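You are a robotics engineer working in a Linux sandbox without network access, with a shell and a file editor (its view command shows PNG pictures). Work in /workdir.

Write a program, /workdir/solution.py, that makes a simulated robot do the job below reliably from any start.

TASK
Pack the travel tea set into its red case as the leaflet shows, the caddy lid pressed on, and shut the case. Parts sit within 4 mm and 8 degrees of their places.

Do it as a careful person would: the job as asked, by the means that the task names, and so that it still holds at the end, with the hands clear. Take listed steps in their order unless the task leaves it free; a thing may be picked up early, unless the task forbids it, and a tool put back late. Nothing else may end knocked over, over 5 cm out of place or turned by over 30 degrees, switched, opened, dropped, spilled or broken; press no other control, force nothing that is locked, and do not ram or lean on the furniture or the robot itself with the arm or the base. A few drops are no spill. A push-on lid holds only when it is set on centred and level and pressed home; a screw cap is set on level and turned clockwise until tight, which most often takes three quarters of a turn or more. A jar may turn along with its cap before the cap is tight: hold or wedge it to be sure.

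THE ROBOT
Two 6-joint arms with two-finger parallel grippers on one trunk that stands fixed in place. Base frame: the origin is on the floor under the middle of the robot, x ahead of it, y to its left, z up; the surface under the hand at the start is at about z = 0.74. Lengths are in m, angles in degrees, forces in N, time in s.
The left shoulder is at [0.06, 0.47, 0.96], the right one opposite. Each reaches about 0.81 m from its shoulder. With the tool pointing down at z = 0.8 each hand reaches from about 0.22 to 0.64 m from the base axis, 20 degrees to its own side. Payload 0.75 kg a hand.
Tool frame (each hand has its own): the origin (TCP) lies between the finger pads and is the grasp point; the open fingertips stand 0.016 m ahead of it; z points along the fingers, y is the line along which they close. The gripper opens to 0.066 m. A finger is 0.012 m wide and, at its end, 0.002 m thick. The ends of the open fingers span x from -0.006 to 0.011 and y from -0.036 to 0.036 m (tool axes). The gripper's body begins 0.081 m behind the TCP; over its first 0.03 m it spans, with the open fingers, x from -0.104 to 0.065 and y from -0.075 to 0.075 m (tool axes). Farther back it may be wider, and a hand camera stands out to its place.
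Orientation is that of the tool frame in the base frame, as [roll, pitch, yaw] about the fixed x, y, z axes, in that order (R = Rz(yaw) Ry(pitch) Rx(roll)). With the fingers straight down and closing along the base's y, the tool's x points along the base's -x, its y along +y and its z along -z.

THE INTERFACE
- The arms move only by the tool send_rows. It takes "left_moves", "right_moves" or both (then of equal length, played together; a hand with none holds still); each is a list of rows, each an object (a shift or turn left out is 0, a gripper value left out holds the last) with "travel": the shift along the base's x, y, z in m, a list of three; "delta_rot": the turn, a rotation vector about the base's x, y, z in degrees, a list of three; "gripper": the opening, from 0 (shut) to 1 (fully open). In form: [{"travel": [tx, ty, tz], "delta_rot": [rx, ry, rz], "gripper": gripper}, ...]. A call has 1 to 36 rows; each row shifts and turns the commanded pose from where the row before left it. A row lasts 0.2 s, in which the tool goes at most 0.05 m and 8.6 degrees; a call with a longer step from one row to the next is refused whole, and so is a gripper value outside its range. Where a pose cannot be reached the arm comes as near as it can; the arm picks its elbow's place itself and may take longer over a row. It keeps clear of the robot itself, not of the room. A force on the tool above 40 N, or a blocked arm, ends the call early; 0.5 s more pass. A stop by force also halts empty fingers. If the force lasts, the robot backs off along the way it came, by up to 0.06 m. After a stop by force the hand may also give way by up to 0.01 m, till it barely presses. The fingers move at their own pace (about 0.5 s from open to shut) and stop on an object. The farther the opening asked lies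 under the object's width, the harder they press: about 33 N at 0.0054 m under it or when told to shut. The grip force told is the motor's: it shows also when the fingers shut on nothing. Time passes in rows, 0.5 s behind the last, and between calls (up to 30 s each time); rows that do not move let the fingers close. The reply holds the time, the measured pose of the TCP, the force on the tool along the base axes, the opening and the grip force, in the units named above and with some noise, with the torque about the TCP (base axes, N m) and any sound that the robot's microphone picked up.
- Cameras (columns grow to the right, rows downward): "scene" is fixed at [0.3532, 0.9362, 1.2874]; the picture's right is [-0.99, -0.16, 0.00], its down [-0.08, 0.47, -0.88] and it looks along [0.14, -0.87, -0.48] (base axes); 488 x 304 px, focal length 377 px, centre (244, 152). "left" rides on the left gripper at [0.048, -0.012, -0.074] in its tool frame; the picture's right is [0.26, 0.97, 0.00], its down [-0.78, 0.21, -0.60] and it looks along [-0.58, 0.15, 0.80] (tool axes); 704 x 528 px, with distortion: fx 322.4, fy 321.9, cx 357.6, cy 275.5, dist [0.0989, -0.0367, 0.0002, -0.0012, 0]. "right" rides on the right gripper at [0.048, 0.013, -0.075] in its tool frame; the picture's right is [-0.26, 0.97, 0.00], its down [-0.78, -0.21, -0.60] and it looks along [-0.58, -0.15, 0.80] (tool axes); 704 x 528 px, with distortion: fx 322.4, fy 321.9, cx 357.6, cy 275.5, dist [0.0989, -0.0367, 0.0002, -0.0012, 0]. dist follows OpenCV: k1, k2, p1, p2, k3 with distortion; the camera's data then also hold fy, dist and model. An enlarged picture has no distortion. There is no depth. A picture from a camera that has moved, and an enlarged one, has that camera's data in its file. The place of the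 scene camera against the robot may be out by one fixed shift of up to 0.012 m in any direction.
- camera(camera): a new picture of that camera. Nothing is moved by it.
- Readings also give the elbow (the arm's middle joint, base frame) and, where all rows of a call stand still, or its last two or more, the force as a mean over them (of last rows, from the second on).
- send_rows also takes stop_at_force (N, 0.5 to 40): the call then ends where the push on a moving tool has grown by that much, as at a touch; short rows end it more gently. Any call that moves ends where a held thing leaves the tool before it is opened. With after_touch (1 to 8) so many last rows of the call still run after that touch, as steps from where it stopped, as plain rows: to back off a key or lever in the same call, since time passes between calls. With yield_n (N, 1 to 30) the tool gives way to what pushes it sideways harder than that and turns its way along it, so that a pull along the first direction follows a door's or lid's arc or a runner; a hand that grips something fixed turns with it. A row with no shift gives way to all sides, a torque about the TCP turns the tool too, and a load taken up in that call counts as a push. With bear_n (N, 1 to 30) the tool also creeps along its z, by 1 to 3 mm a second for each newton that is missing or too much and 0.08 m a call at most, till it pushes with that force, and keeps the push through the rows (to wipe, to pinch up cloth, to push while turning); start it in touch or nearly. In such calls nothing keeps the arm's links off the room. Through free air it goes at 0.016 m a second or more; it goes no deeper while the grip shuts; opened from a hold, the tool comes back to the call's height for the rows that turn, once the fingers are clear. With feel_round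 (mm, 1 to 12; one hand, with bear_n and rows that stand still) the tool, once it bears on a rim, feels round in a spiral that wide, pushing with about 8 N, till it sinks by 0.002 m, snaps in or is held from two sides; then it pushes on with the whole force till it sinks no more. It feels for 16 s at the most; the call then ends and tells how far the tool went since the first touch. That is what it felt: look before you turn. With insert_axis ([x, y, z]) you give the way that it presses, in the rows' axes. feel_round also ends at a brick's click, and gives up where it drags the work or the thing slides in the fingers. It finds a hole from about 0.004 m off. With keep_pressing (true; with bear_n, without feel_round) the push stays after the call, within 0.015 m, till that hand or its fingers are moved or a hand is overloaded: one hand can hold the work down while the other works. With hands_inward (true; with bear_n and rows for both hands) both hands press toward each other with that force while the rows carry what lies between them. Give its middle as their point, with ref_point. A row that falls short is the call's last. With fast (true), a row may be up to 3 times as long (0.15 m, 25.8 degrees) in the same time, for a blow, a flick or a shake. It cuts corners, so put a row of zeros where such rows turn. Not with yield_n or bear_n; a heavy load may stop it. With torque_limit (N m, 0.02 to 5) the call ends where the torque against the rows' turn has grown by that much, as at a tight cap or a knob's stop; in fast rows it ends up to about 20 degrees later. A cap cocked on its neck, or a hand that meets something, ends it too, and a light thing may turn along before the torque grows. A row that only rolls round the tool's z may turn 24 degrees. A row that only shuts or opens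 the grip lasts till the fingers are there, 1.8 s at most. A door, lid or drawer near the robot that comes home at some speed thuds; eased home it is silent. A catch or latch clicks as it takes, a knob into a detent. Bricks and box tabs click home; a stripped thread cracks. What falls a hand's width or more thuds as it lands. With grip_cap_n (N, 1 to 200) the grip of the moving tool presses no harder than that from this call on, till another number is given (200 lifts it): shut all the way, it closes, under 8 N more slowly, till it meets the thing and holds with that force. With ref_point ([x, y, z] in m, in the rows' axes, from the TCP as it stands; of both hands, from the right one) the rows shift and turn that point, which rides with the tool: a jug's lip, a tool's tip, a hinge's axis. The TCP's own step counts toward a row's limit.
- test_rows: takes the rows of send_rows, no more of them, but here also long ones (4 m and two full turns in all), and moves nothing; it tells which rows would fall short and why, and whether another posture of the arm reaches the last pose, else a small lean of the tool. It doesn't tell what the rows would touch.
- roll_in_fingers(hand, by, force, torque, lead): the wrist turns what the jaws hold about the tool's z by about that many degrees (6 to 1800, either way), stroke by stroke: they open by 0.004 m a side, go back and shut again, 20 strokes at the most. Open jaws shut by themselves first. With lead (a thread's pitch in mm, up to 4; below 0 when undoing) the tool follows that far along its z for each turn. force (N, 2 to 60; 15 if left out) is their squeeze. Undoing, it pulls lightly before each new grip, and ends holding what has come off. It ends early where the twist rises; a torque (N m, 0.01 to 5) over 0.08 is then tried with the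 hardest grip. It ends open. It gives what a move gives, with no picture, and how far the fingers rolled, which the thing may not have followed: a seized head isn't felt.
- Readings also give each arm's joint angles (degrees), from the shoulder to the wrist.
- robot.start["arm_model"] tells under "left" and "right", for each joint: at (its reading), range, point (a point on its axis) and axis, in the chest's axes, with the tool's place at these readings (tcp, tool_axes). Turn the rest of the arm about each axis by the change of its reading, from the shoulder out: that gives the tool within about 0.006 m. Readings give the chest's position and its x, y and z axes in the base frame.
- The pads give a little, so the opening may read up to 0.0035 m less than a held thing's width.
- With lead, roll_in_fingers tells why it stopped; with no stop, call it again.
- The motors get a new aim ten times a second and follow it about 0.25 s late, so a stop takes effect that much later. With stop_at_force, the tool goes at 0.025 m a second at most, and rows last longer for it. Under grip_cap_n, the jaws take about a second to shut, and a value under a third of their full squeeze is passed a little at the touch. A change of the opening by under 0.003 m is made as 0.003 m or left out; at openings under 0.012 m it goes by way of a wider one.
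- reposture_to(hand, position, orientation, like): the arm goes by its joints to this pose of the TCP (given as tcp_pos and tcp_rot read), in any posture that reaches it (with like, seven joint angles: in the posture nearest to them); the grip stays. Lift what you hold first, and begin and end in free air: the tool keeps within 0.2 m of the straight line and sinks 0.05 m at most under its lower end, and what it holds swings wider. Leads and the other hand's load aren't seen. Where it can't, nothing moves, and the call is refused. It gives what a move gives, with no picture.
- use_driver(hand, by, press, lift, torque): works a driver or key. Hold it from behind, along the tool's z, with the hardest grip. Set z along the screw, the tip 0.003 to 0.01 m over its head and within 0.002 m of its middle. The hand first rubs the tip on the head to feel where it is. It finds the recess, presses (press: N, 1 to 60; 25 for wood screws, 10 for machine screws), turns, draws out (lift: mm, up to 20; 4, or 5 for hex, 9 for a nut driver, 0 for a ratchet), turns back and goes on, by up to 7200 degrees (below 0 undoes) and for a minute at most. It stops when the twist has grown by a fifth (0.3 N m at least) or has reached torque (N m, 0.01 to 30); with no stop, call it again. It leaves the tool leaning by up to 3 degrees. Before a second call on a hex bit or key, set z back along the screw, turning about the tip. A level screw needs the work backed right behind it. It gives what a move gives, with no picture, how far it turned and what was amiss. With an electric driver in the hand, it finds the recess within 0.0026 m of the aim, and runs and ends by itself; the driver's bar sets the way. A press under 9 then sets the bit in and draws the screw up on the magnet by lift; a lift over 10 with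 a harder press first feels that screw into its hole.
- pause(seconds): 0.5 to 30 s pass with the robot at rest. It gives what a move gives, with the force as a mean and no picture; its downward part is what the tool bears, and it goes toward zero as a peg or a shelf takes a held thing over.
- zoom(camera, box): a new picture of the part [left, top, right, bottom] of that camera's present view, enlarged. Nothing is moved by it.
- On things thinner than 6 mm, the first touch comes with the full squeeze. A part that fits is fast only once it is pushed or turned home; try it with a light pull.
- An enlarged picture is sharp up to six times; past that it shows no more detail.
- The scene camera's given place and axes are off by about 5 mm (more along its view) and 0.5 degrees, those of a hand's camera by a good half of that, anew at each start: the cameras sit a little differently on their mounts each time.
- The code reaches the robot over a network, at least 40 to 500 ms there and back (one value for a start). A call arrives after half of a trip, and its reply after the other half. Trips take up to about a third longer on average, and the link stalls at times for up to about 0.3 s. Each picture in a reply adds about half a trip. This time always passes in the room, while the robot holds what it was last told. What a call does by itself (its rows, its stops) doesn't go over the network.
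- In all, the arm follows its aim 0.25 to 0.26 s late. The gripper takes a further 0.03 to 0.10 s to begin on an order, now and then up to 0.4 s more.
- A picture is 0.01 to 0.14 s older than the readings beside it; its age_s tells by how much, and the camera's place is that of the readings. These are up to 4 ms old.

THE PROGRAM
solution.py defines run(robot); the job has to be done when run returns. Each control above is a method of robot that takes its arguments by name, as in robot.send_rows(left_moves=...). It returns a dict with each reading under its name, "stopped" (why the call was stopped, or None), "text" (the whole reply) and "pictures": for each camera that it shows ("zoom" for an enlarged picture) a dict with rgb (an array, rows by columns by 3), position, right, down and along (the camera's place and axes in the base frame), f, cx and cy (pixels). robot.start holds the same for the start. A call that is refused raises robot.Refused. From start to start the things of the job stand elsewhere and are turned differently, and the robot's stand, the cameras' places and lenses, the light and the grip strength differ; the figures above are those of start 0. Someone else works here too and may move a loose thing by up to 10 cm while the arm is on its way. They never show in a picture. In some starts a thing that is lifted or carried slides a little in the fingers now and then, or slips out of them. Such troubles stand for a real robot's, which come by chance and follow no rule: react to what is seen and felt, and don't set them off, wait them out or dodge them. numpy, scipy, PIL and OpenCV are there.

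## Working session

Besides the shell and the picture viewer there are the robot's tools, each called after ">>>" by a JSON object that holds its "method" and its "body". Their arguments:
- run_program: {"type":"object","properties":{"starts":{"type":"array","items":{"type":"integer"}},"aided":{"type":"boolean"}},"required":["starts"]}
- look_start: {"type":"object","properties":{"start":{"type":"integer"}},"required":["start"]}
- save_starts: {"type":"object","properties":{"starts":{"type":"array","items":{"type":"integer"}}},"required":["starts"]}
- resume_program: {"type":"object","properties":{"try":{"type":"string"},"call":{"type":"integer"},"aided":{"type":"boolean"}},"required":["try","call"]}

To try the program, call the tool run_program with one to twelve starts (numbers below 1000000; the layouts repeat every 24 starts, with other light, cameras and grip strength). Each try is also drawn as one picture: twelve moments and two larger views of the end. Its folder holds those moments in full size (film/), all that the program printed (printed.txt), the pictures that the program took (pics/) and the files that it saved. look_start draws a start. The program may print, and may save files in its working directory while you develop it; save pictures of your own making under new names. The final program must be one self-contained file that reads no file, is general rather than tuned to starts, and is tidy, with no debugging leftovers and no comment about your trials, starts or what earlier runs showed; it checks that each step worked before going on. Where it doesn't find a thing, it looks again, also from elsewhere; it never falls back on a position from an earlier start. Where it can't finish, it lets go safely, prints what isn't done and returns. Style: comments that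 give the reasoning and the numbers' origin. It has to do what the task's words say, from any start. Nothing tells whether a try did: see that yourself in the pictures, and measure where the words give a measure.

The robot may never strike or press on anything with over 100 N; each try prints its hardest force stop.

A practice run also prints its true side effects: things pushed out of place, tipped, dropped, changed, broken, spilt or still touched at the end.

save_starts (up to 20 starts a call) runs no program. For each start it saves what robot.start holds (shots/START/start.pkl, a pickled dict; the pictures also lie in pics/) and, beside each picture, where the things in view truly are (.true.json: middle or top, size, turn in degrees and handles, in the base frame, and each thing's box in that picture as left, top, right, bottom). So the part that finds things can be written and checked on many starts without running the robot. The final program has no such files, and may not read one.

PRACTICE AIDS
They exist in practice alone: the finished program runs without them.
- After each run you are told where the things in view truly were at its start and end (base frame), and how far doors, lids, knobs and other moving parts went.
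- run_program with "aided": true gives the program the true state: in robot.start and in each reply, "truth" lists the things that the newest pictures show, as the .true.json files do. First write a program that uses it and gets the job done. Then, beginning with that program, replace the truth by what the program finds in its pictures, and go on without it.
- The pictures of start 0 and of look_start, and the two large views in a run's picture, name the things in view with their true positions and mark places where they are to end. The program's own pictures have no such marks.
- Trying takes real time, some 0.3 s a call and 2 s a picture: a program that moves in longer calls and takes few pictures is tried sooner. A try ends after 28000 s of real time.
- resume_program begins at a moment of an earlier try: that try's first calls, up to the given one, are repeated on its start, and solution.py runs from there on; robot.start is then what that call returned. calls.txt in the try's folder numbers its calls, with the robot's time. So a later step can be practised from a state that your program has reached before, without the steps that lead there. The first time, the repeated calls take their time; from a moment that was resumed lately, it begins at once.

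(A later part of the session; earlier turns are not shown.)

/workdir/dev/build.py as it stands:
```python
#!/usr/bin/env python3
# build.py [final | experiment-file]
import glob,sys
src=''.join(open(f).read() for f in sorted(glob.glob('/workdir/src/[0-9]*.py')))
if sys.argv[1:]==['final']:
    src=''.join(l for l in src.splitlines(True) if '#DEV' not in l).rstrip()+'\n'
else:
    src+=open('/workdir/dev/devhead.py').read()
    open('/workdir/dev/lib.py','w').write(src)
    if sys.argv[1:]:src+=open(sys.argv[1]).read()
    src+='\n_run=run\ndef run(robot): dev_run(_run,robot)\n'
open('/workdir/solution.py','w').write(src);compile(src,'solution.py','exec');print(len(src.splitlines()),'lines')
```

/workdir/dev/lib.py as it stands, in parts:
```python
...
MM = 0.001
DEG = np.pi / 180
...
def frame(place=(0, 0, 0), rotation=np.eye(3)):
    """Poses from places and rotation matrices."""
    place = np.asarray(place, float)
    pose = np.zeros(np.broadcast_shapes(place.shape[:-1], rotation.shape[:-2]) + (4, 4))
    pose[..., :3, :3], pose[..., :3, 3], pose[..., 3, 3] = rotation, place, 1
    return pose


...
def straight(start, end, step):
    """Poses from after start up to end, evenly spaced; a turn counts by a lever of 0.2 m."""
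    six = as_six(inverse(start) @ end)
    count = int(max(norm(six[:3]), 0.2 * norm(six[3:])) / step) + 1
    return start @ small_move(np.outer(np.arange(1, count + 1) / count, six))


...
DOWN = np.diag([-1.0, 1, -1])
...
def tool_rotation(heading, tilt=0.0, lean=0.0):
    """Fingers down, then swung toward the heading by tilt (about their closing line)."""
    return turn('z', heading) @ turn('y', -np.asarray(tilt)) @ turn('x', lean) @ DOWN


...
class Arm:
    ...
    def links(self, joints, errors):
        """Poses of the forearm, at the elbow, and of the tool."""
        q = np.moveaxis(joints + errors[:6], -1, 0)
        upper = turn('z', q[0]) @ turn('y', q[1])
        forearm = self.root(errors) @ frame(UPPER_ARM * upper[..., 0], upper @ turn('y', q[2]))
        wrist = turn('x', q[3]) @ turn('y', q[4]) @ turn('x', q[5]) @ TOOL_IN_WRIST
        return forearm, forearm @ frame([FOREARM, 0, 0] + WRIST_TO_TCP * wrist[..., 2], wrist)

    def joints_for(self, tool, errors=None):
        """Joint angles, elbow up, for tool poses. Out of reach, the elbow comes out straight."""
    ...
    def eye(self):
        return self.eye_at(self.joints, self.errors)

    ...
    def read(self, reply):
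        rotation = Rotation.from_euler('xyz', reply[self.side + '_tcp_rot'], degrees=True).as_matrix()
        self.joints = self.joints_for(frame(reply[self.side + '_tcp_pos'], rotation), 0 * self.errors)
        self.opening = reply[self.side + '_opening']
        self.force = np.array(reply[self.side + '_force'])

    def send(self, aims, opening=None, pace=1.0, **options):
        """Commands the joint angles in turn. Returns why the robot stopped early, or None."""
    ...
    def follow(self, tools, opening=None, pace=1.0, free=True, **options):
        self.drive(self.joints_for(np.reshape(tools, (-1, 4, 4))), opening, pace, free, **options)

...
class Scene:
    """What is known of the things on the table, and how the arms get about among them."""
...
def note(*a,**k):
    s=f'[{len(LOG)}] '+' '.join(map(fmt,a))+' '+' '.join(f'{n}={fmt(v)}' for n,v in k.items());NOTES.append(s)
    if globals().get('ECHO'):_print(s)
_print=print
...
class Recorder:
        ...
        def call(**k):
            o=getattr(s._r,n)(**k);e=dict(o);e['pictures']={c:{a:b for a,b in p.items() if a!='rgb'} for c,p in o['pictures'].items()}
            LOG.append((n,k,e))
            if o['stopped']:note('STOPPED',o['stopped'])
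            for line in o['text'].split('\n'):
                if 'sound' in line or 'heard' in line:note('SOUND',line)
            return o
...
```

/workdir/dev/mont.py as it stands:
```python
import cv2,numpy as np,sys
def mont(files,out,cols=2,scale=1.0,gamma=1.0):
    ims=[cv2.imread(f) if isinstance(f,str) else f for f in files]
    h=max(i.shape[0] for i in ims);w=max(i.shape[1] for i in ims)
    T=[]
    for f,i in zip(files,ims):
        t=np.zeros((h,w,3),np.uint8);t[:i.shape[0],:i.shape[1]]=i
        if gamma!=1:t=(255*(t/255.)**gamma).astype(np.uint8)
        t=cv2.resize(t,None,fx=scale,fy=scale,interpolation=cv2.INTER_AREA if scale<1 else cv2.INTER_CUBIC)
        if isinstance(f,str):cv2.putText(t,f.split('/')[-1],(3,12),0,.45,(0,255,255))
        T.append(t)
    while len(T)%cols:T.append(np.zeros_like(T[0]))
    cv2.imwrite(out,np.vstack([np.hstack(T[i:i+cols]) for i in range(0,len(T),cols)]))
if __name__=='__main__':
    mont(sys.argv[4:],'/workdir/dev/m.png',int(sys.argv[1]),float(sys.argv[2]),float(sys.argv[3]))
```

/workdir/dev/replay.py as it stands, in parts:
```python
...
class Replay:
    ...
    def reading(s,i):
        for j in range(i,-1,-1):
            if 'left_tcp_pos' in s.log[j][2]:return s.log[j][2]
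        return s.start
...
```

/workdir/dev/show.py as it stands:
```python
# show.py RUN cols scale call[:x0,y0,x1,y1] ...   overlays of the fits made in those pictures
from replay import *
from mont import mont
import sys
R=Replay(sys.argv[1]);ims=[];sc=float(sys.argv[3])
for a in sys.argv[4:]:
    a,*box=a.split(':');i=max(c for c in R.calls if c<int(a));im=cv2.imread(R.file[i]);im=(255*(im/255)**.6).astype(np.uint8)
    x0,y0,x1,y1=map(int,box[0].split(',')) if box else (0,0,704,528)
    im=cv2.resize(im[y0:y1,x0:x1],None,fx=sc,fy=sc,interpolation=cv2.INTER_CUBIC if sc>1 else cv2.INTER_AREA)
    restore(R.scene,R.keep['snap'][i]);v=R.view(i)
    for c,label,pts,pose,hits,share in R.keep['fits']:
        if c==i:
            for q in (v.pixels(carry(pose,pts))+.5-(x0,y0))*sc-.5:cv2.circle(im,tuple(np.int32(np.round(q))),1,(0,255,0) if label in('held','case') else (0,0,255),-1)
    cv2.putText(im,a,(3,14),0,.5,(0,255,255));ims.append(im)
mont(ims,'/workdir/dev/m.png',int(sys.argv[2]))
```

View /workdir/dev/m.png

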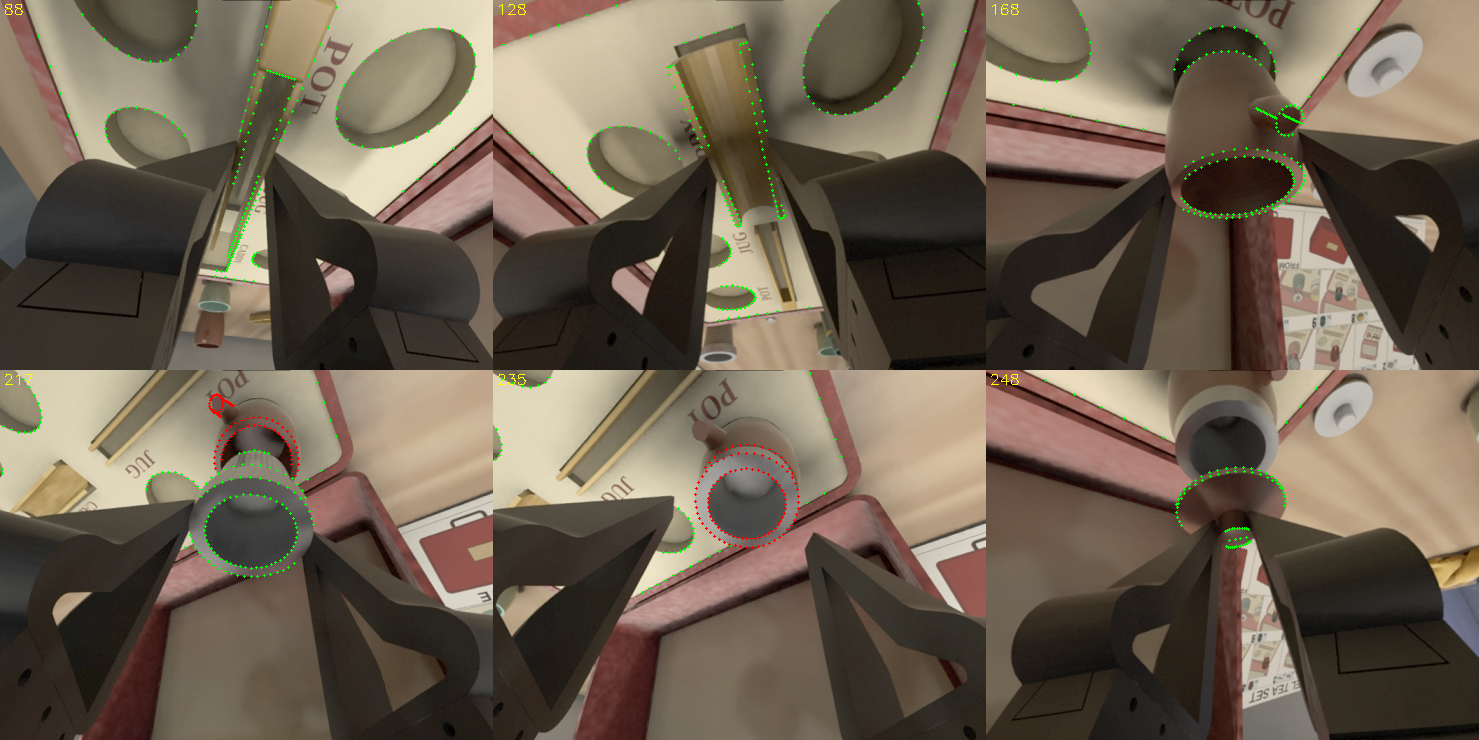

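```bash
cd /workdir/dev
cat > lag.py <<'E'
from replay import *
import sys
def history(R):
    cmd={s:frame(np.add(R.start[s+'_tcp_pos'],(0,0,.009)),DOWN) for s in R.arm};out=[]
    for i,(n,k,o) in enumerate(R.log):
        for s,arm in R.arm.items():
            if n=='send_rows' and s+'_moves' in k:
                a0=arm.joints_for(cmd[s],0*arm.errors)
                for r in k[s+'_moves']:
                    cmd[s]=frame(cmd[s][:3,3]+r['travel'],Rotation.from_rotvec(r['delta_rot'],degrees=True).as_matrix()@cmd[s][:3,:3])
                arm.read(R.reading(i-1));q0=arm.joints;arm.read(o)
                if o['stopped']:cmd[s]=arm.links(arm.joints,0*arm.errors)[1]
                out.append((i+1,s,len(k[s+'_moves']),a0,arm.joints_for(cmd[s],0*arm.errors),q0,arm.joints,arm.force,o['clock']))
    return out
if __name__=='__main__':
    f=lambda v:' '.join(f'{x:5.2f}' for x in v[:5]/DEG)
    for i,s,n,a0,a,q0,q,F,t in history(Replay(sys.argv[1])):
        if int(sys.argv[2])<=i<=int(sys.argv[3]):lib._print(i,s[0],f'{n:2d} da',f(a-a0),'| dq',f(q-q0),'| lag',f(a-q),'| Fz',F[2])
E
python3 lag.py 013_start4 167 198; python3 lag.py 013_start4 216 231
```

```text
167 r  3 da  0.12 -0.64 -0.29  0.06  0.01 | dq -0.06 -0.01  0.27  0.15 -0.98 | lag  0.10 -1.65 -0.72 -0.49  0.61 | Fz -0.4
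169 r  5 da  0.41  0.77  0.86 -1.56 -1.91 | dq  0.40  0.37  0.88 -1.58 -1.48 | lag  0.11 -1.25 -0.74 -0.46  0.18 | Fz -0.9
170 r  4 da  0.02  0.41 -0.04  0.01 -0.43 | dq -0.02  0.08  0.15 -0.01 -1.02 | lag  0.15 -0.93 -0.93 -0.45  0.78 | Fz -0.1
171 r  4 da  0.04  0.33 -0.20  0.01  0.60 | dq  0.05  0.43  0.20 -0.12  0.52 | lag  0.14 -1.02 -1.33 -0.32  0.86 | Fz -0.2
172 r  4 da -0.01 -0.09 -0.41  0.13  0.08 | dq  0.04  0.06 -0.30  0.15  0.07 | lag  0.09 -1.17 -1.43 -0.35  0.87 | Fz -2.9
173 r  1 da  0.00 -0.00  0.00 -0.17 -0.21 | dq -0.01 -0.06  0.36  0.05 -0.56 | lag  0.10 -1.11 -1.80 -0.58  1.22 | Fz -2.6
174 r  1 da  0.00 -0.00  0.00 -0.21 -0.06 | dq  0.01  0.02 -0.05  0.00  0.04 | lag  0.09 -1.13 -1.74 -0.78  1.12 | Fz -3.1
175 r  1 da  0.00 -0.00  0.00 -0.22 -0.05 | dq  0.01  0.04 -0.12 -0.63  0.12 | lag  0.08 -1.18 -1.63 -0.37  0.95 | Fz -3.2
176 r  1 da -0.00 -0.00 -0.00  0.20 -0.05 | dq  0.01 -0.04 -0.10 -0.09  0.06 | lag  0.06 -1.14 -1.53 -0.09  0.84 | Fz -1.9
177 r  1 da -0.00 -0.00 -0.00  0.23 -0.03 | dq -0.00  0.03 -0.10  0.01  0.07 | lag  0.07 -1.17 -1.43  0.13  0.74 | Fz -2.1
178 r  1 da -0.00 -0.00 -0.00  0.23 -0.01 | dq  0.03 -0.09  0.20  0.32 -0.47 | lag  0.04 -1.08 -1.63  0.04  1.21 | Fz -1.6
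179 r  1 da  0.00  0.00 -0.00 -0.07  0.19 | dq -0.03  0.10  0.07  0.15 -0.01 | lag  0.07 -1.17 -1.71 -0.18  1.40 | Fz -3.0
180 r  6 da -0.00  0.34  0.00  0.00 -0.00 | dq  0.03  0.09 -0.79  0.05  1.15 | lag  0.04 -0.91 -0.91 -0.23  0.26 | Fz 0.3
181 r  5 da -0.08 -1.06 -0.82  0.28  1.77 | dq -0.13 -0.36  0.24  0.51  0.81 | lag  0.09 -1.62 -1.98 -0.46  1.22 | Fz -4.3
183 r  4 da  0.14  0.10  0.31 -0.84 -1.35 | dq  0.26  0.03  0.16 -0.93 -1.39 | lag -0.02 -1.55 -1.83 -0.36  1.25 | Fz -3.7
184 r  4 da -0.12  0.07  0.14  0.09  0.03 | dq -0.12 -0.09  0.29 -0.09 -0.05 | lag -0.02 -1.39 -1.98 -0.19  1.33 | Fz -3.0
185 r  1 da -0.00 -0.00  0.00  0.10 -0.20 | dq  0.00 -0.01 -0.01  0.00  0.02 | lag -0.02 -1.37 -1.97 -0.09  1.11 | Fz -3.8
186 r  1 da -0.00 -0.00  0.00  0.10 -0.21 | dq -0.03  0.04 -0.08  0.07 -0.09 | lag  0.01 -1.41 -1.89 -0.06  1.00 | Fz -1.6
187 r  6 da -0.00  0.74  0.01  0.00 -0.00 | dq  0.04  0.09 -0.39  0.03  0.41 | lag -0.03 -0.75 -1.48 -0.09  0.58 | Fz -0.4
188 r  4 da  0.03 -1.17 -0.50  0.23  1.15 | dq -0.02 -0.07 -0.80  0.62  1.20 | lag  0.01 -1.85 -1.19 -0.48  0.53 | Fz -3.4
190 r  4 da -0.02  0.11  1.13 -0.41 -1.40 | dq -0.15 -0.18  1.72 -0.59 -1.80 | lag  0.14 -1.57 -1.78 -0.30  0.92 | Fz -4.2
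191 r  4 da  0.12  0.31 -0.64  0.17  0.42 | dq  0.14  0.04 -1.20  0.28  0.74 | lag  0.12 -1.30 -1.23 -0.41  0.60 | Fz -2.8
192 r  4 da -0.02  0.25  0.59 -0.10 -0.34 | dq  0.00 -0.03  1.01 -0.28 -1.01 | lag  0.10 -1.02 -1.65 -0.23  1.27 | Fz -1.1
193 r  4 da -0.02  0.30 -0.45  0.17  0.68 | dq  0.02  0.08 -0.44  0.28  0.92 | lag  0.06 -0.80 -1.65 -0.34  1.03 | Fz -0.6
194 r  1 da  0.00 -0.00  0.00 -0.18 -0.32 | dq  0.00  0.13 -0.34  0.01  0.11 | lag  0.06 -0.93 -1.31 -0.53  0.60 | Fz -1.0
195 r  1 da  0.00 -0.00  0.00 -0.16 -0.18 | dq -0.03 -0.05  0.23 -0.16 -0.78 | lag  0.09 -0.88 -1.54 -0.53  1.20 | Fz 0.3
196 r  1 da -0.00  0.00 -0.00  0.02  0.21 | dq -0.00 -0.05  0.19  0.04  0.18 | lag  0.09 -0.83 -1.73 -0.55  1.24 | Fz -1.3
197 r  6 da -0.00  0.78  0.01  0.00 -0.00 | dq  0.01  0.82 -0.28 -0.28  0.22 | lag  0.08 -0.87 -1.44 -0.26  1.01 | Fz 0.2
198 r  7 da  0.00  1.00  0.70 -0.33 -2.08 | dq -0.01  1.01  0.28 -0.05 -1.76 | lag  0.09 -0.88 -1.02 -0.54  0.70 | Fz 3.1
216 l 29 da -13.95  7.36 -29.85 -1.28 23.18 | dq -14.00  6.16 -28.73 -1.24 22.67 | lag -0.06 -0.36 -2.22  0.30  0.78 | Fz -2.1
218 l  7 da -0.07  1.52  2.02  0.09 -2.92 | dq -0.07  1.58  1.70  0.07 -2.88 | lag -0.07 -0.42 -1.90  0.32  0.74 | Fz 1.9
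219 l  4 da -0.01 -0.00  0.23  0.02  0.00 | dq  0.02 -0.07  0.55  0.15  0.02 | lag -0.10 -0.35 -2.22  0.19  0.72 | Fz -2.5
220 l  4 da -0.03  0.08 -0.34 -0.13 -0.00 | dq  0.00  0.35 -0.70 -0.25 -0.13 | lag -0.13 -0.62 -1.85  0.32  0.85 | Fz -0.7
221 l  4 da -0.03 -0.28  0.39  0.13  0.12 | dq -0.05  0.05  0.49  0.13  0.09 | lag -0.11 -0.96 -1.95  0.31  0.88 | Fz -2.2
222 l  1 da  0.00 -0.00  0.00  0.04 -0.23 | dq  0.02 -0.02 -0.12  0.00  0.24 | lag -0.13 -0.94 -1.83  0.35  0.41 | Fz -5.3
223 l  1 da -0.00 -0.00 -0.00 -0.01 -0.32 | dq -0.02 -0.14  0.25  0.18 -0.43 | lag -0.11 -0.79 -2.08  0.17  0.51 | Fz -2.0
224 l  1 da -0.00 -0.00 -0.00 -0.09 -0.18 | dq  0.00  0.03 -0.12 -0.00  0.09 | lag -0.11 -0.83 -1.96  0.08  0.25 | Fz -1.8
225 l  1 da -0.00 -0.00 -0.00 -0.09 -0.17 | dq  0.03 -0.04  0.01 -0.35 -0.54 | lag -0.14 -0.79 -1.97  0.33  0.62 | Fz -1.4
226 l  1 da  0.00  0.00  0.00  0.10  0.21 | dq -0.01  0.04 -0.00  0.00 -0.04 | lag -0.13 -0.83 -1.97  0.44  0.87 | Fz -2.5
227 l  1 da  0.00  0.00  0.00  0.12  0.24 | dq  0.03 -0.02  0.01 -0.10  0.12 | lag -0.16 -0.81 -1.98  0.65  1.00 | Fz -0.5
228 l  1 da  0.00  0.00  0.00  0.13  0.15 | dq -0.02 -0.02 -0.01  0.74  0.36 | lag -0.14 -0.79 -1.97  0.05  0.78 | Fz -3.1
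229 l  1 da -0.00  0.00 -0.00 -0.34 -0.10 | dq -0.02  0.05 -0.07 -0.51 -0.14 | lag -0.12 -0.85 -1.90  0.22  0.81 | Fz -3.0
230 l  6 da  0.00  0.43  0.01 -0.00 -0.00 | dq  0.02 -0.02  0.67 -0.07 -0.34 | lag -0.13 -0.39 -2.56  0.29  1.15 | Fz -0.3
231 l 12 da  0.02  1.34  3.64  0.02 -5.33 | dq -0.01  1.66  2.79  0.16 -4.91 | lag -0.10 -0.71 -1.71  0.15  0.72 | Fz 0.2
```

```bash
cd /workdir/dev && cat > x8.py <<'E'
def run(robot):
    sc=Scene(robot);arm=sc.arms[0]
    sc.fixtures=[]
    arm.follow(straight(arm.tool,frame((.33,-.1,1.08),DOWN),.03))
    arm.follow(straight(arm.tool,frame((.35,-.45,1.05),DOWN),.03))
    T=frame((.70,-.45,.87),tool_rotation(0.1,25*DEG))
    arm.follow(straight(arm.tool,T,.03))
    note('q',arm.joints/DEG)
    for j,d,n in((1,.04,30),(1,-.3,5),(1,.3,6),(4,.08,14),(4,-.08,14),(3,.1,14)):
        for k in range(n):
            a=arm.aim+np.eye(6)[j]*d*DEG
            arm.send([a]+[a]*8)
E
python3 build.py x8.py
```

```text
1615 lines
```

>>> {"method": "run_program", "body": {"starts": [9], "aided": true}}

```text
start 9: the program ran to its end; ended at 211 s after 86 calls; force stops 0; side effects: none; picture: runs/015_start9/film.png
truly, at the start (base frame, m): tea case middle [0.428, -0.062, 0.756], turned -88.0 degrees; clay teapot middle [0.314, -0.326, 0.769], turned -32.0 degrees; infuser basket middle [0.535, 0.142, 0.762], turned -2.0 degrees; teapot lid middle [0.346, -0.591, 0.752], turned -105.0 degrees; porcelain jug middle [0.298, 0.36, 0.774], turned -100.0 degrees; brass strainer middle [0.408, -0.297, 0.752], turned -7.0 degrees; small tea caddy middle [0.384, 0.251, 0.77], turned 32.0 degrees; caddy stopper middle [0.302, 0.241, 0.75], turned -9.0 degrees; small tea cup middle [0.422, 0.164, 0.758], turned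 3.0 degrees; small tea cup middle [0.478, 0.386, 0.758], turned 0.0 degrees; small tea cup middle [0.575, -0.306, 0.758], turned 99.0 degrees; small tea cup middle [0.306, -0.454, 0.758], turned -121.0 degrees; bamboo tongs middle [0.579, 0.291, 0.748], turned 77.0 degrees; bamboo scoop middle [0.428, -0.402, 0.748], turned 71.0 degrees; caddy lid middle [0.512, -0.43, 0.756], turned 108.0 degrees; tea case lid middle [0.622, -0.056, 0.874], turned to 102.0 degrees (shut 0.0, open 102.0)
truly, at the end (base frame, m): tea case middle [0.428, -0.062, 0.756], turned -88.0 degrees; clay teapot middle [0.314, -0.326, 0.769], turned -32.0 degrees; infuser basket middle [0.535, 0.142, 0.762], turned -2.0 degrees; teapot lid middle [0.346, -0.591, 0.752], turned -105.0 degrees; porcelain jug middle [0.298, 0.36, 0.774], turned -100.0 degrees; brass strainer middle [0.408, -0.297, 0.752], turned -7.0 degrees; small tea caddy middle [0.384, 0.251, 0.77], turned 32.0 degrees; caddy stopper middle [0.302, 0.241, 0.75], turned -9.0 degrees; small tea cup middle [0.422, 0.164, 0.758], turned 3.0 degrees; small tea cup middle [0.478, 0.386, 0.758], turned 0.0 degrees; small tea cup middle [0.575, -0.306, 0.758], turned 99.0 degrees; small tea cup middle [0.306, -0.454, 0.758], turned -121.0 degrees; bamboo tongs middle [0.579, 0.291, 0.748], turned 77.0 degrees; bamboo scoop middle [0.428, -0.402, 0.748], turned 71.0 degrees; caddy lid middle [0.512, -0.43, 0.756], turned 108.0 degrees; tea case lid middle [0.622, -0.056, 0.874], turned to 102.0 degrees (shut 0.0, open 102.0)
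truly, parts that move: tea case lid turns from 0 (shut) to 102 (open) degrees: 102 at the start, 102 to 102 on the way, 102 at the end
```

```bash
cd /workdir/dev && cat > tq.py <<'E'
from lag import *
R=Replay(sys.argv[1]);f=lambda v,p=2:' '.join(f'{x:5.{p}f}' for x in v[:5]);Q0=None
for i,s,n,a0,a,q0,q,F,t in history(R):
    if not int(sys.argv[2])<=i<=int(sys.argv[3]):continue
    arm=R.arm[s];o=R.log[i-1][2]
    P=arm.links(q+np.r_[np.zeros((1,6)),1e-5*np.eye(6)],0*arm.errors)[1]
    J=np.c_[(P[1:,:3,3]-P[0,:3,3]),Rotation.from_matrix(P[1:,:3,:3]@P[0,:3,:3].T).as_rotvec()]/1e-5
    tau=J@np.r_[F,o[s+'_torque']]
    if Q0 is None:Q0=q;A0=a
    lib._print(i,'a',f((a-A0)[[1,3,4]]/DEG),'|q',f((q-Q0)[1:]/DEG,1),'|tau',f(tau[1:]))
E
ls ../runs | tail -1; python3 tq.py 015_start9 3 100
```

```text
015_start9
3 a  0.00  0.00  0.00 |q   0.0   0.0   0.0   0.0   0.0 |tau  2.05  4.70 -0.13  3.12 -0.07
4 a  0.04 -0.00 -0.00 |q   0.0  -0.1  -0.0   0.1   0.0 |tau  0.31  2.13 -0.12  1.69 -0.05
5 a  0.08 -0.00 -0.00 |q   0.1  -0.2  -0.0   0.1   0.0 |tau  0.03  1.67 -0.24  1.39 -0.06
6 a  0.12 -0.00 -0.00 |q   0.1  -0.3   0.1   0.1   0.1 |tau -0.81  0.38 -0.07  0.71  0.01
7 a  0.16 -0.00 -0.00 |q   0.2  -0.4   0.0   0.2   0.1 |tau  0.59  3.47 -0.05  2.82 -0.01
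8 a  0.20 -0.00 -0.00 |q   0.2  -0.3   0.0   0.1   0.1 |tau  0.73  3.36  0.08  2.66 -0.04
9 a  0.24 -0.00 -0.00 |q   0.2  -0.4   0.0   0.1   0.2 |tau  0.09  2.34 -0.11  2.00 -0.01
10 a  0.28 -0.00 -0.00 |q   0.3  -0.5   0.0   0.1   0.2 |tau  0.10  2.06 -0.07  1.77 -0.04
11 a  0.32 -0.00 -0.00 |q   0.3  -0.4  -0.0   0.0   0.3 |tau  0.08  1.85  0.00  1.43  0.03
12 a  0.36 -0.00 -0.00 |q   0.4  -0.6  -0.0   0.2   0.3 |tau  0.92  2.79 -0.10  1.92  0.01
13 a  0.40 -0.00 -0.00 |q   0.4  -0.6   0.0   0.2   0.2 |tau -0.01  1.80  0.03  1.57  0.01
14 a  0.44 -0.00 -0.00 |q   0.4  -0.6   0.0   0.2   0.2 |tau -1.27 -0.43  0.13  0.23  0.01
15 a  0.48 -0.00 -0.00 |q   0.5  -0.6   0.0   0.2   0.2 |tau  0.19  1.76  0.17  1.39  0.03
16 a  0.52 -0.00 -0.00 |q   0.5  -0.8   0.0   0.3   0.2 |tau -1.10  0.25 -0.04  0.71 -0.03
17 a  0.56 -0.00 -0.00 |q   0.5  -0.6   0.0   0.1   0.2 |tau -1.49 -1.26  0.08 -0.38  0.03
18 a  0.60 -0.00 -0.00 |q   0.5  -0.5   0.0   0.0   0.2 |tau -0.85  0.66 -0.01  0.96  0.01
19 a  0.64 -0.00 -0.00 |q   0.6  -0.5  -0.0   0.1   0.2 |tau -0.58  0.61 -0.11  0.85  0.04
20 a  0.68 -0.00 -0.00 |q   0.6  -0.5  -0.0  -0.0   0.2 |tau -2.08 -2.22  0.01 -1.09  0.05
21 a  0.72 -0.00 -0.00 |q   0.6  -0.4  -0.1  -0.1   0.4 |tau -0.66  0.87 -0.08  0.95  0.03
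22 a  0.76 -0.00 -0.00 |q   0.6  -0.3  -0.1  -0.1   0.4 |tau -2.63 -2.89  0.05 -1.37  0.03
23 a  0.80 -0.00 -0.00 |q   0.6  -0.3  -0.1  -0.2   0.4 |tau -2.28 -2.78 -0.13 -1.40  0.01
24 a  0.84 -0.00 -0.00 |q   0.7  -0.4  -0.1  -0.1   0.5 |tau  0.07  1.16 -0.03  1.02  0.02
25 a  0.88 -0.00 -0.00 |q   0.7   0.0  -0.0  -0.3   0.0 |tau  0.01  0.64  0.00  0.38  0.06
26 a  0.92 -0.00 -0.00 |q   0.6   0.1  -0.0  -0.2   0.0 |tau  0.68  2.84 -0.03  2.06  0.04
27 a  0.96 -0.00 -0.00 |q   0.7   0.0  -0.0  -0.2   0.0 |tau  0.94  2.96 -0.03  2.04  0.05
28 a  1.00 -0.00 -0.00 |q   0.8  -0.1  -0.1  -0.1   0.0 |tau  0.82  3.25  0.03  2.34  0.06
29 a  1.04 -0.00 -0.00 |q   0.8  -0.1  -0.1  -0.1   0.0 |tau -0.20  1.38  0.07  1.22  0.03
30 a  1.08 -0.00 -0.00 |q   0.8  -0.2  -0.1  -0.1   0.0 |tau  0.96  3.04 -0.03  2.13  0.00
31 a  1.12 -0.00 -0.00 |q   0.9  -0.2  -0.1  -0.0   0.0 |tau  0.32  2.44  0.08  1.97  0.01
32 a  1.16 -0.00 -0.00 |q   0.9  -0.3  -0.1  -0.0   0.0 |tau  0.23  2.05 -0.04  1.68  0.07
33 a  1.20 -0.00 -0.00 |q   0.9  -0.2  -0.0  -0.3   0.0 |tau -1.25 -0.82  0.00 -0.23  0.02
34 a  0.90 -0.00 -0.00 |q   1.0  -0.2   0.0   0.2  -0.1 |tau  1.56  3.35  0.06  2.16  0.01
35 a  0.60 -0.00 -0.00 |q   0.9  -0.7   0.0   0.8  -0.0 |tau  2.13  3.98  0.07  2.51  0.00
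36 a  0.30 -0.00 -0.00 |q   0.9  -0.6  -0.1   0.3   0.0 |tau -0.41 -1.88 -0.11 -1.45  0.00
37 a  0.00  0.00  0.00 |q   0.9  -0.5  -0.1   0.3   0.0 |tau -0.75 -4.10 -0.11 -3.12  0.01
38 a -0.30  0.00  0.00 |q   0.8  -0.3   0.1   0.2  -0.0 |tau -0.64 -4.99  0.04 -3.93 -0.08
39 a  0.00  0.00  0.00 |q   0.8  -0.3   0.1   0.3   0.0 |tau  1.78  0.90 -0.01 -0.06  0.00
40 a  0.30 -0.00 -0.00 |q   0.7  -0.2   0.2  -0.2  -0.1 |tau -0.67 -2.92  0.11 -2.15  0.02
41 a  0.60 -0.00 -0.00 |q   0.8  -0.3   0.2   0.1   0.0 |tau  0.74  1.24 -0.07  0.71 -0.05
42 a  0.90 -0.00 -0.00 |q   0.7  -0.5   0.3   0.6  -0.0 |tau  1.38  4.04  0.11  2.81  0.05
43 a  1.20 -0.00 -0.00 |q   0.8  -0.5   0.2   0.5   0.1 |tau -0.95  0.34  0.06  0.82 -0.01
44 a  1.49 -0.00 -0.01 |q   1.2  -0.6  -0.1   0.6   0.2 |tau  0.58  2.80 -0.12  2.19 -0.00
45 a  1.49 -0.00  0.07 |q   1.4  -0.7  -0.1   0.7   0.2 |tau  0.43  2.72 -0.11  2.20 -0.01
46 a  1.49 -0.00  0.15 |q   1.3  -0.6  -0.1   0.5   0.2 |tau  0.07  2.38  0.04  2.02  0.04
47 a  1.49 -0.00  0.23 |q   1.4  -0.6  -0.1   0.4   0.2 |tau -1.96 -1.62 -0.04 -0.57 -0.00
48 a  1.49 -0.00  0.31 |q   1.4  -0.7  -0.1   0.5   0.2 |tau -1.99 -1.44  0.04 -0.40  0.02
49 a  1.49 -0.00  0.39 |q   1.4  -0.5  -0.1   0.4   0.2 |tau -1.68 -1.13 -0.05 -0.31  0.03
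50 a  1.49 -0.00  0.47 |q   1.4  -0.5  -0.1   0.5   0.2 |tau -1.30 -0.88 -0.17 -0.25  0.03
51 a  1.49 -0.00  0.55 |q   1.5  -0.1  -0.0   0.4   0.2 |tau  0.04  0.62 -0.00  0.41  0.01
52 a  1.49 -0.00  0.63 |q   1.5  -0.1  -0.1   0.8   0.2 |tau  1.80  3.82  0.12  2.50  0.02
53 a  1.49 -0.00  0.71 |q   1.4  -0.0  -0.1   0.7   0.2 |tau  1.18  3.10 -0.00  2.12  0.01
54 a  1.49 -0.00  0.79 |q   1.5  -0.1  -0.1   0.8   0.2 |tau  0.73  2.16 -0.03  1.52  0.04
55 a  1.49 -0.00  0.87 |q   1.5  -0.1  -0.1   0.7   0.2 |tau -1.16 -1.35 -0.02 -0.66 -0.00
56 a  1.49 -0.00  0.95 |q   1.6  -0.2  -0.1   0.9   0.2 |tau -0.54 -0.73  0.02 -0.38  0.03
57 a  1.49 -0.00  1.03 |q   1.5  -0.4  -0.2   1.5   0.3 |tau  1.76  3.16  0.05  1.95 -0.01
58 a  1.49 -0.00  1.11 |q   1.5  -0.3  -0.2   1.5   0.3 |tau -1.17 -2.49  0.06 -1.61  0.01
59 a  1.49 -0.00  1.03 |q   1.5  -0.3  -0.2   1.4   0.3 |tau -0.64 -0.81  0.06 -0.38  0.02
60 a  1.49 -0.00  0.95 |q   1.5  -0.3  -0.2   1.5   0.3 |tau  1.05  2.36 -0.06  1.57 -0.01
61 a  1.49 -0.00  0.87 |q   1.5  -0.3  -0.2   1.4   0.3 |tau  1.29  1.99 -0.13  1.17  0.03
62 a  1.49 -0.00  0.79 |q   1.5  -0.4  -0.2   1.4   0.3 |tau  1.46  3.09  0.11  1.98 -0.00
63 a  1.49 -0.00  0.71 |q   1.6  -1.0  -0.0   1.7   0.2 |tau -0.34  0.93 -0.02  1.12 -0.04
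64 a  1.49 -0.00  0.63 |q   1.6  -1.0  -0.0   1.7   0.2 |tau -0.08  1.15 -0.13  1.18 -0.03
65 a  1.49 -0.00  0.55 |q   1.6  -1.0  -0.2   1.3   0.2 |tau -0.47 -0.03  0.02  0.30  0.02
66 a  1.49 -0.00  0.47 |q   1.6  -0.9  -0.0   0.9   0.2 |tau -1.32 -1.22  0.00 -0.43 -0.01
67 a  1.49 -0.00  0.39 |q   1.6  -0.8  -0.0   0.8   0.2 |tau -2.19 -2.77 -0.13 -1.43 -0.04
68 a  1.49 -0.00  0.31 |q   1.6  -0.8  -0.0   0.8   0.2 |tau  0.19  1.48 -0.20  1.13 -0.05
69 a  1.49 -0.00  0.23 |q   1.6  -0.8  -0.0   0.8   0.2 |tau  0.52  1.53 -0.15  1.07  0.01
70 a  1.49 -0.00  0.15 |q   1.7  -0.9  -0.1   0.9   0.4 |tau -0.77 -0.82 -0.09 -0.37 -0.05
71 a  1.49 -0.00  0.07 |q   1.7  -0.9  -0.1   0.9   0.4 |tau  0.35  0.90 -0.14  0.58 -0.02
72 a  1.49 -0.00 -0.01 |q   1.7  -0.5  -0.0   0.3   0.3 |tau -0.93 -1.38 -0.03 -0.81 -0.03
73 a  1.49  0.10 -0.01 |q   1.7  -0.4  -0.0   0.2   0.3 |tau -0.43 -1.20 -0.17 -0.85 -0.05
74 a  1.49  0.20 -0.01 |q   1.7  -0.4  -0.1   0.2   0.3 |tau  0.69  1.55 -0.00  0.99  0.01
75 a  1.49  0.30 -0.01 |q   1.7  -0.4  -0.1   0.3   0.3 |tau  0.97  1.50  0.05  0.85 -0.05
76 a  1.49  0.40 -0.01 |q   1.7  -0.4  -0.1   0.3   0.3 |tau  0.07  0.00 -0.18 -0.05 -0.02
77 a  1.49  0.50 -0.01 |q   1.7  -0.7   0.5   0.7   0.3 |tau  2.20  4.38 -0.09  2.82 -0.03
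78 a  1.49  0.60 -0.01 |q   1.7  -1.4   0.5   1.1   0.3 |tau  1.31  3.34 -0.10  2.37 -0.05
79 a  1.49  0.70 -0.01 |q   1.9  -1.6   0.8   0.9   0.2 |tau -1.89 -1.60  0.00 -0.52 -0.06
80 a  1.49  0.80 -0.01 |q   1.9  -1.2   0.8   0.7   0.2 |tau -1.38 -2.55 -0.11 -1.56 -0.01
81 a  1.49  0.90 -0.01 |q   1.9  -1.0   0.8   0.6   0.2 |tau -0.25 -0.66  0.02 -0.41  0.00
82 a  1.49  1.00 -0.01 |q   1.8  -0.9   0.8   0.5   0.2 |tau  0.03 -0.15 -0.10 -0.11 -0.02
83 a  1.49  1.10 -0.01 |q   1.9  -0.9   0.8   0.5   0.2 |tau -0.26 -0.20 -0.05 -0.02 -0.04
84 a  1.49  1.20 -0.01 |q   1.8  -0.8   0.8   0.5   0.2 |tau -1.25 -2.20 -0.05 -1.30 -0.01
85 a  1.49  1.30 -0.01 |q   1.8  -0.8   0.9   0.4   0.3 |tau -0.94 -1.88 -0.03 -1.19 -0.07
86 a  1.49  1.40 -0.01 |q   1.8  -0.7   0.9   0.4   0.3 |tau -1.20 -2.16 -0.02 -1.29 -0.02
```

```bash
cd /workdir/dev && python3 - <<'E'
from replay import *
R=Replay('013_start4')
for s,arm in R.arm.items():
    X=[];Y=[]
    for n,k,o in R.log:
        if n=='send_rows':arm.read(o);X.append(arm.joints/DEG);Y.append(np.delete(o[s+'_joint angles'],2))
    X=np.array(X);Y=np.array(Y)
    for j in range(6):
        sg=np.sign(np.polyfit(X[:,j],Y[:,j],1)[0]);d=Y[:,j]-sg*X[:,j];lib._print(s,j,sg,d.mean().round(3),d.std().round(3),end=' | ')
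    lib._print()
E
```

```text
right 0 1.0 -0.012 0.037 | right 1 1.0 78.756 0.047 | right 2 1.0 11.279 0.073 | right 3 1.0 -0.003 0.057 | right 4 1.0 -0.003 0.064 | right 5 1.0 -0.048 0.065 | 
left 0 -1.0 0.02 0.032 | left 1 1.0 78.772 0.041 | left 2 1.0 11.244 0.064 | left 3 -1.0 -0.009 0.05 | left 4 1.0 0.027 0.057 | left 5 -1.0 -0.019 0.06 | 
```

```bash
cd /workdir/dev && cat > x8.py <<'E'
def run(robot):
    sc=Scene(robot);arm=sc.arms[0]
    sc.fixtures=[]
    arm.follow(straight(arm.tool,frame((.33,-.1,1.08),DOWN),.03))
    arm.follow(straight(arm.tool,frame((.35,-.45,1.05),DOWN),.03))
    T=frame((.70,-.45,.87),tool_rotation(0.1,25*DEG))
    arm.follow(straight(arm.tool,T,.03))
    note('q',arm.joints/DEG);Q=arm.joints;A=arm.aim
    f=lambda v,p=2:' '.join(f'{x:5.{p}f}' for x in v)
    for j,d,n in((1,0,1),(1,.1,12),(1,-.3,6),(1,.3,6),(4,.08,8),(4,-.08,10),(3,.1,8),(2,.15,8),(2,-.15,9)):
        for k in range(n):
            a=arm.aim+np.eye(6)[j]*d*DEG
            P=arm.links(a,0*arm.errors)[1]
            like=np.insert(a/DEG+[0,78.76,11.26,0,0,0],2,0)
            try:o=robot.reposture_to(hand='right',position=P[:3,3].tolist(),orientation=Rotation.from_matrix(P[:3,:3]).as_euler('xyz',degrees=True).tolist(),like=like.tolist())
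            except robot.Refused as e:note('refused',str(e));continue
            arm.read(o);arm.aim=a
            note(o['clock'],'a',f((a-A)[1:5]/DEG),'|q',f((arm.joints-Q)/DEG),'|',(arm.tool-T)[:3,3]/MM)
    note([l for l in o['text'].split('\n') if not l.startswith(('left_','right_','chest','clock','truth'))])
E
python3 build.py x8.py
```

```text
1622 lines
```

>>> {"method": "run_program", "body": {"starts": [9], "aided": true}}

```text
start 9: the program ran to its end; ended at 66 s after 71 calls; force stops 0; side effects: none; picture: runs/016_start9/film.png
truly, at the start (base frame, m): tea case middle [0.428, -0.062, 0.756], turned -88.0 degrees; clay teapot middle [0.314, -0.326, 0.769], turned -32.0 degrees; infuser basket middle [0.535, 0.142, 0.762], turned -2.0 degrees; teapot lid middle [0.346, -0.591, 0.752], turned -105.0 degrees; porcelain jug middle [0.298, 0.36, 0.774], turned -100.0 degrees; brass strainer middle [0.408, -0.297, 0.752], turned -7.0 degrees; small tea caddy middle [0.384, 0.251, 0.77], turned 32.0 degrees; caddy stopper middle [0.302, 0.241, 0.75], turned -9.0 degrees; small tea cup middle [0.422, 0.164, 0.758], turned 3.0 degrees; small tea cup middle [0.478, 0.386, 0.758], turned 0.0 degrees; small tea cup middle [0.575, -0.306, 0.758], turned 99.0 degrees; small tea cup middle [0.306, -0.454, 0.758], turned -121.0 degrees; bamboo tongs middle [0.579, 0.291, 0.748], turned 77.0 degrees; bamboo scoop middle [0.428, -0.402, 0.748], turned 71.0 degrees; caddy lid middle [0.512, -0.43, 0.756], turned 108.0 degrees; tea case lid middle [0.622, -0.056, 0.874], turned to 102.0 degrees (shut 0.0, open 102.0)
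truly, at the end (base frame, m): tea case middle [0.428, -0.062, 0.756], turned -88.0 degrees; clay teapot middle [0.314, -0.326, 0.769], turned -32.0 degrees; infuser basket middle [0.535, 0.142, 0.762], turned -2.0 degrees; teapot lid middle [0.346, -0.591, 0.752], turned -105.0 degrees; porcelain jug middle [0.298, 0.36, 0.774], turned -100.0 degrees; brass strainer middle [0.408, -0.297, 0.752], turned -7.0 degrees; small tea caddy middle [0.384, 0.251, 0.77], turned 32.0 degrees; caddy stopper middle [0.302, 0.241, 0.75], turned -9.0 degrees; small tea cup middle [0.422, 0.164, 0.758], turned 3.0 degrees; small tea cup middle [0.478, 0.386, 0.758], turned 0.0 degrees; small tea cup middle [0.575, -0.306, 0.758], turned 99.0 degrees; small tea cup middle [0.306, -0.454, 0.758], turned -121.0 degrees; bamboo tongs middle [0.579, 0.291, 0.748], turned 77.0 degrees; bamboo scoop middle [0.428, -0.402, 0.748], turned 71.0 degrees; caddy lid middle [0.512, -0.43, 0.756], turned 108.0 degrees; tea case lid middle [0.622, -0.056, 0.874], turned to 102.0 degrees (shut 0.0, open 102.0)
truly, parts that move: tea case lid turns from 0 (shut) to 102 (open) degrees: 102 at the start, 102 to 102 on the way, 102 at the end
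```

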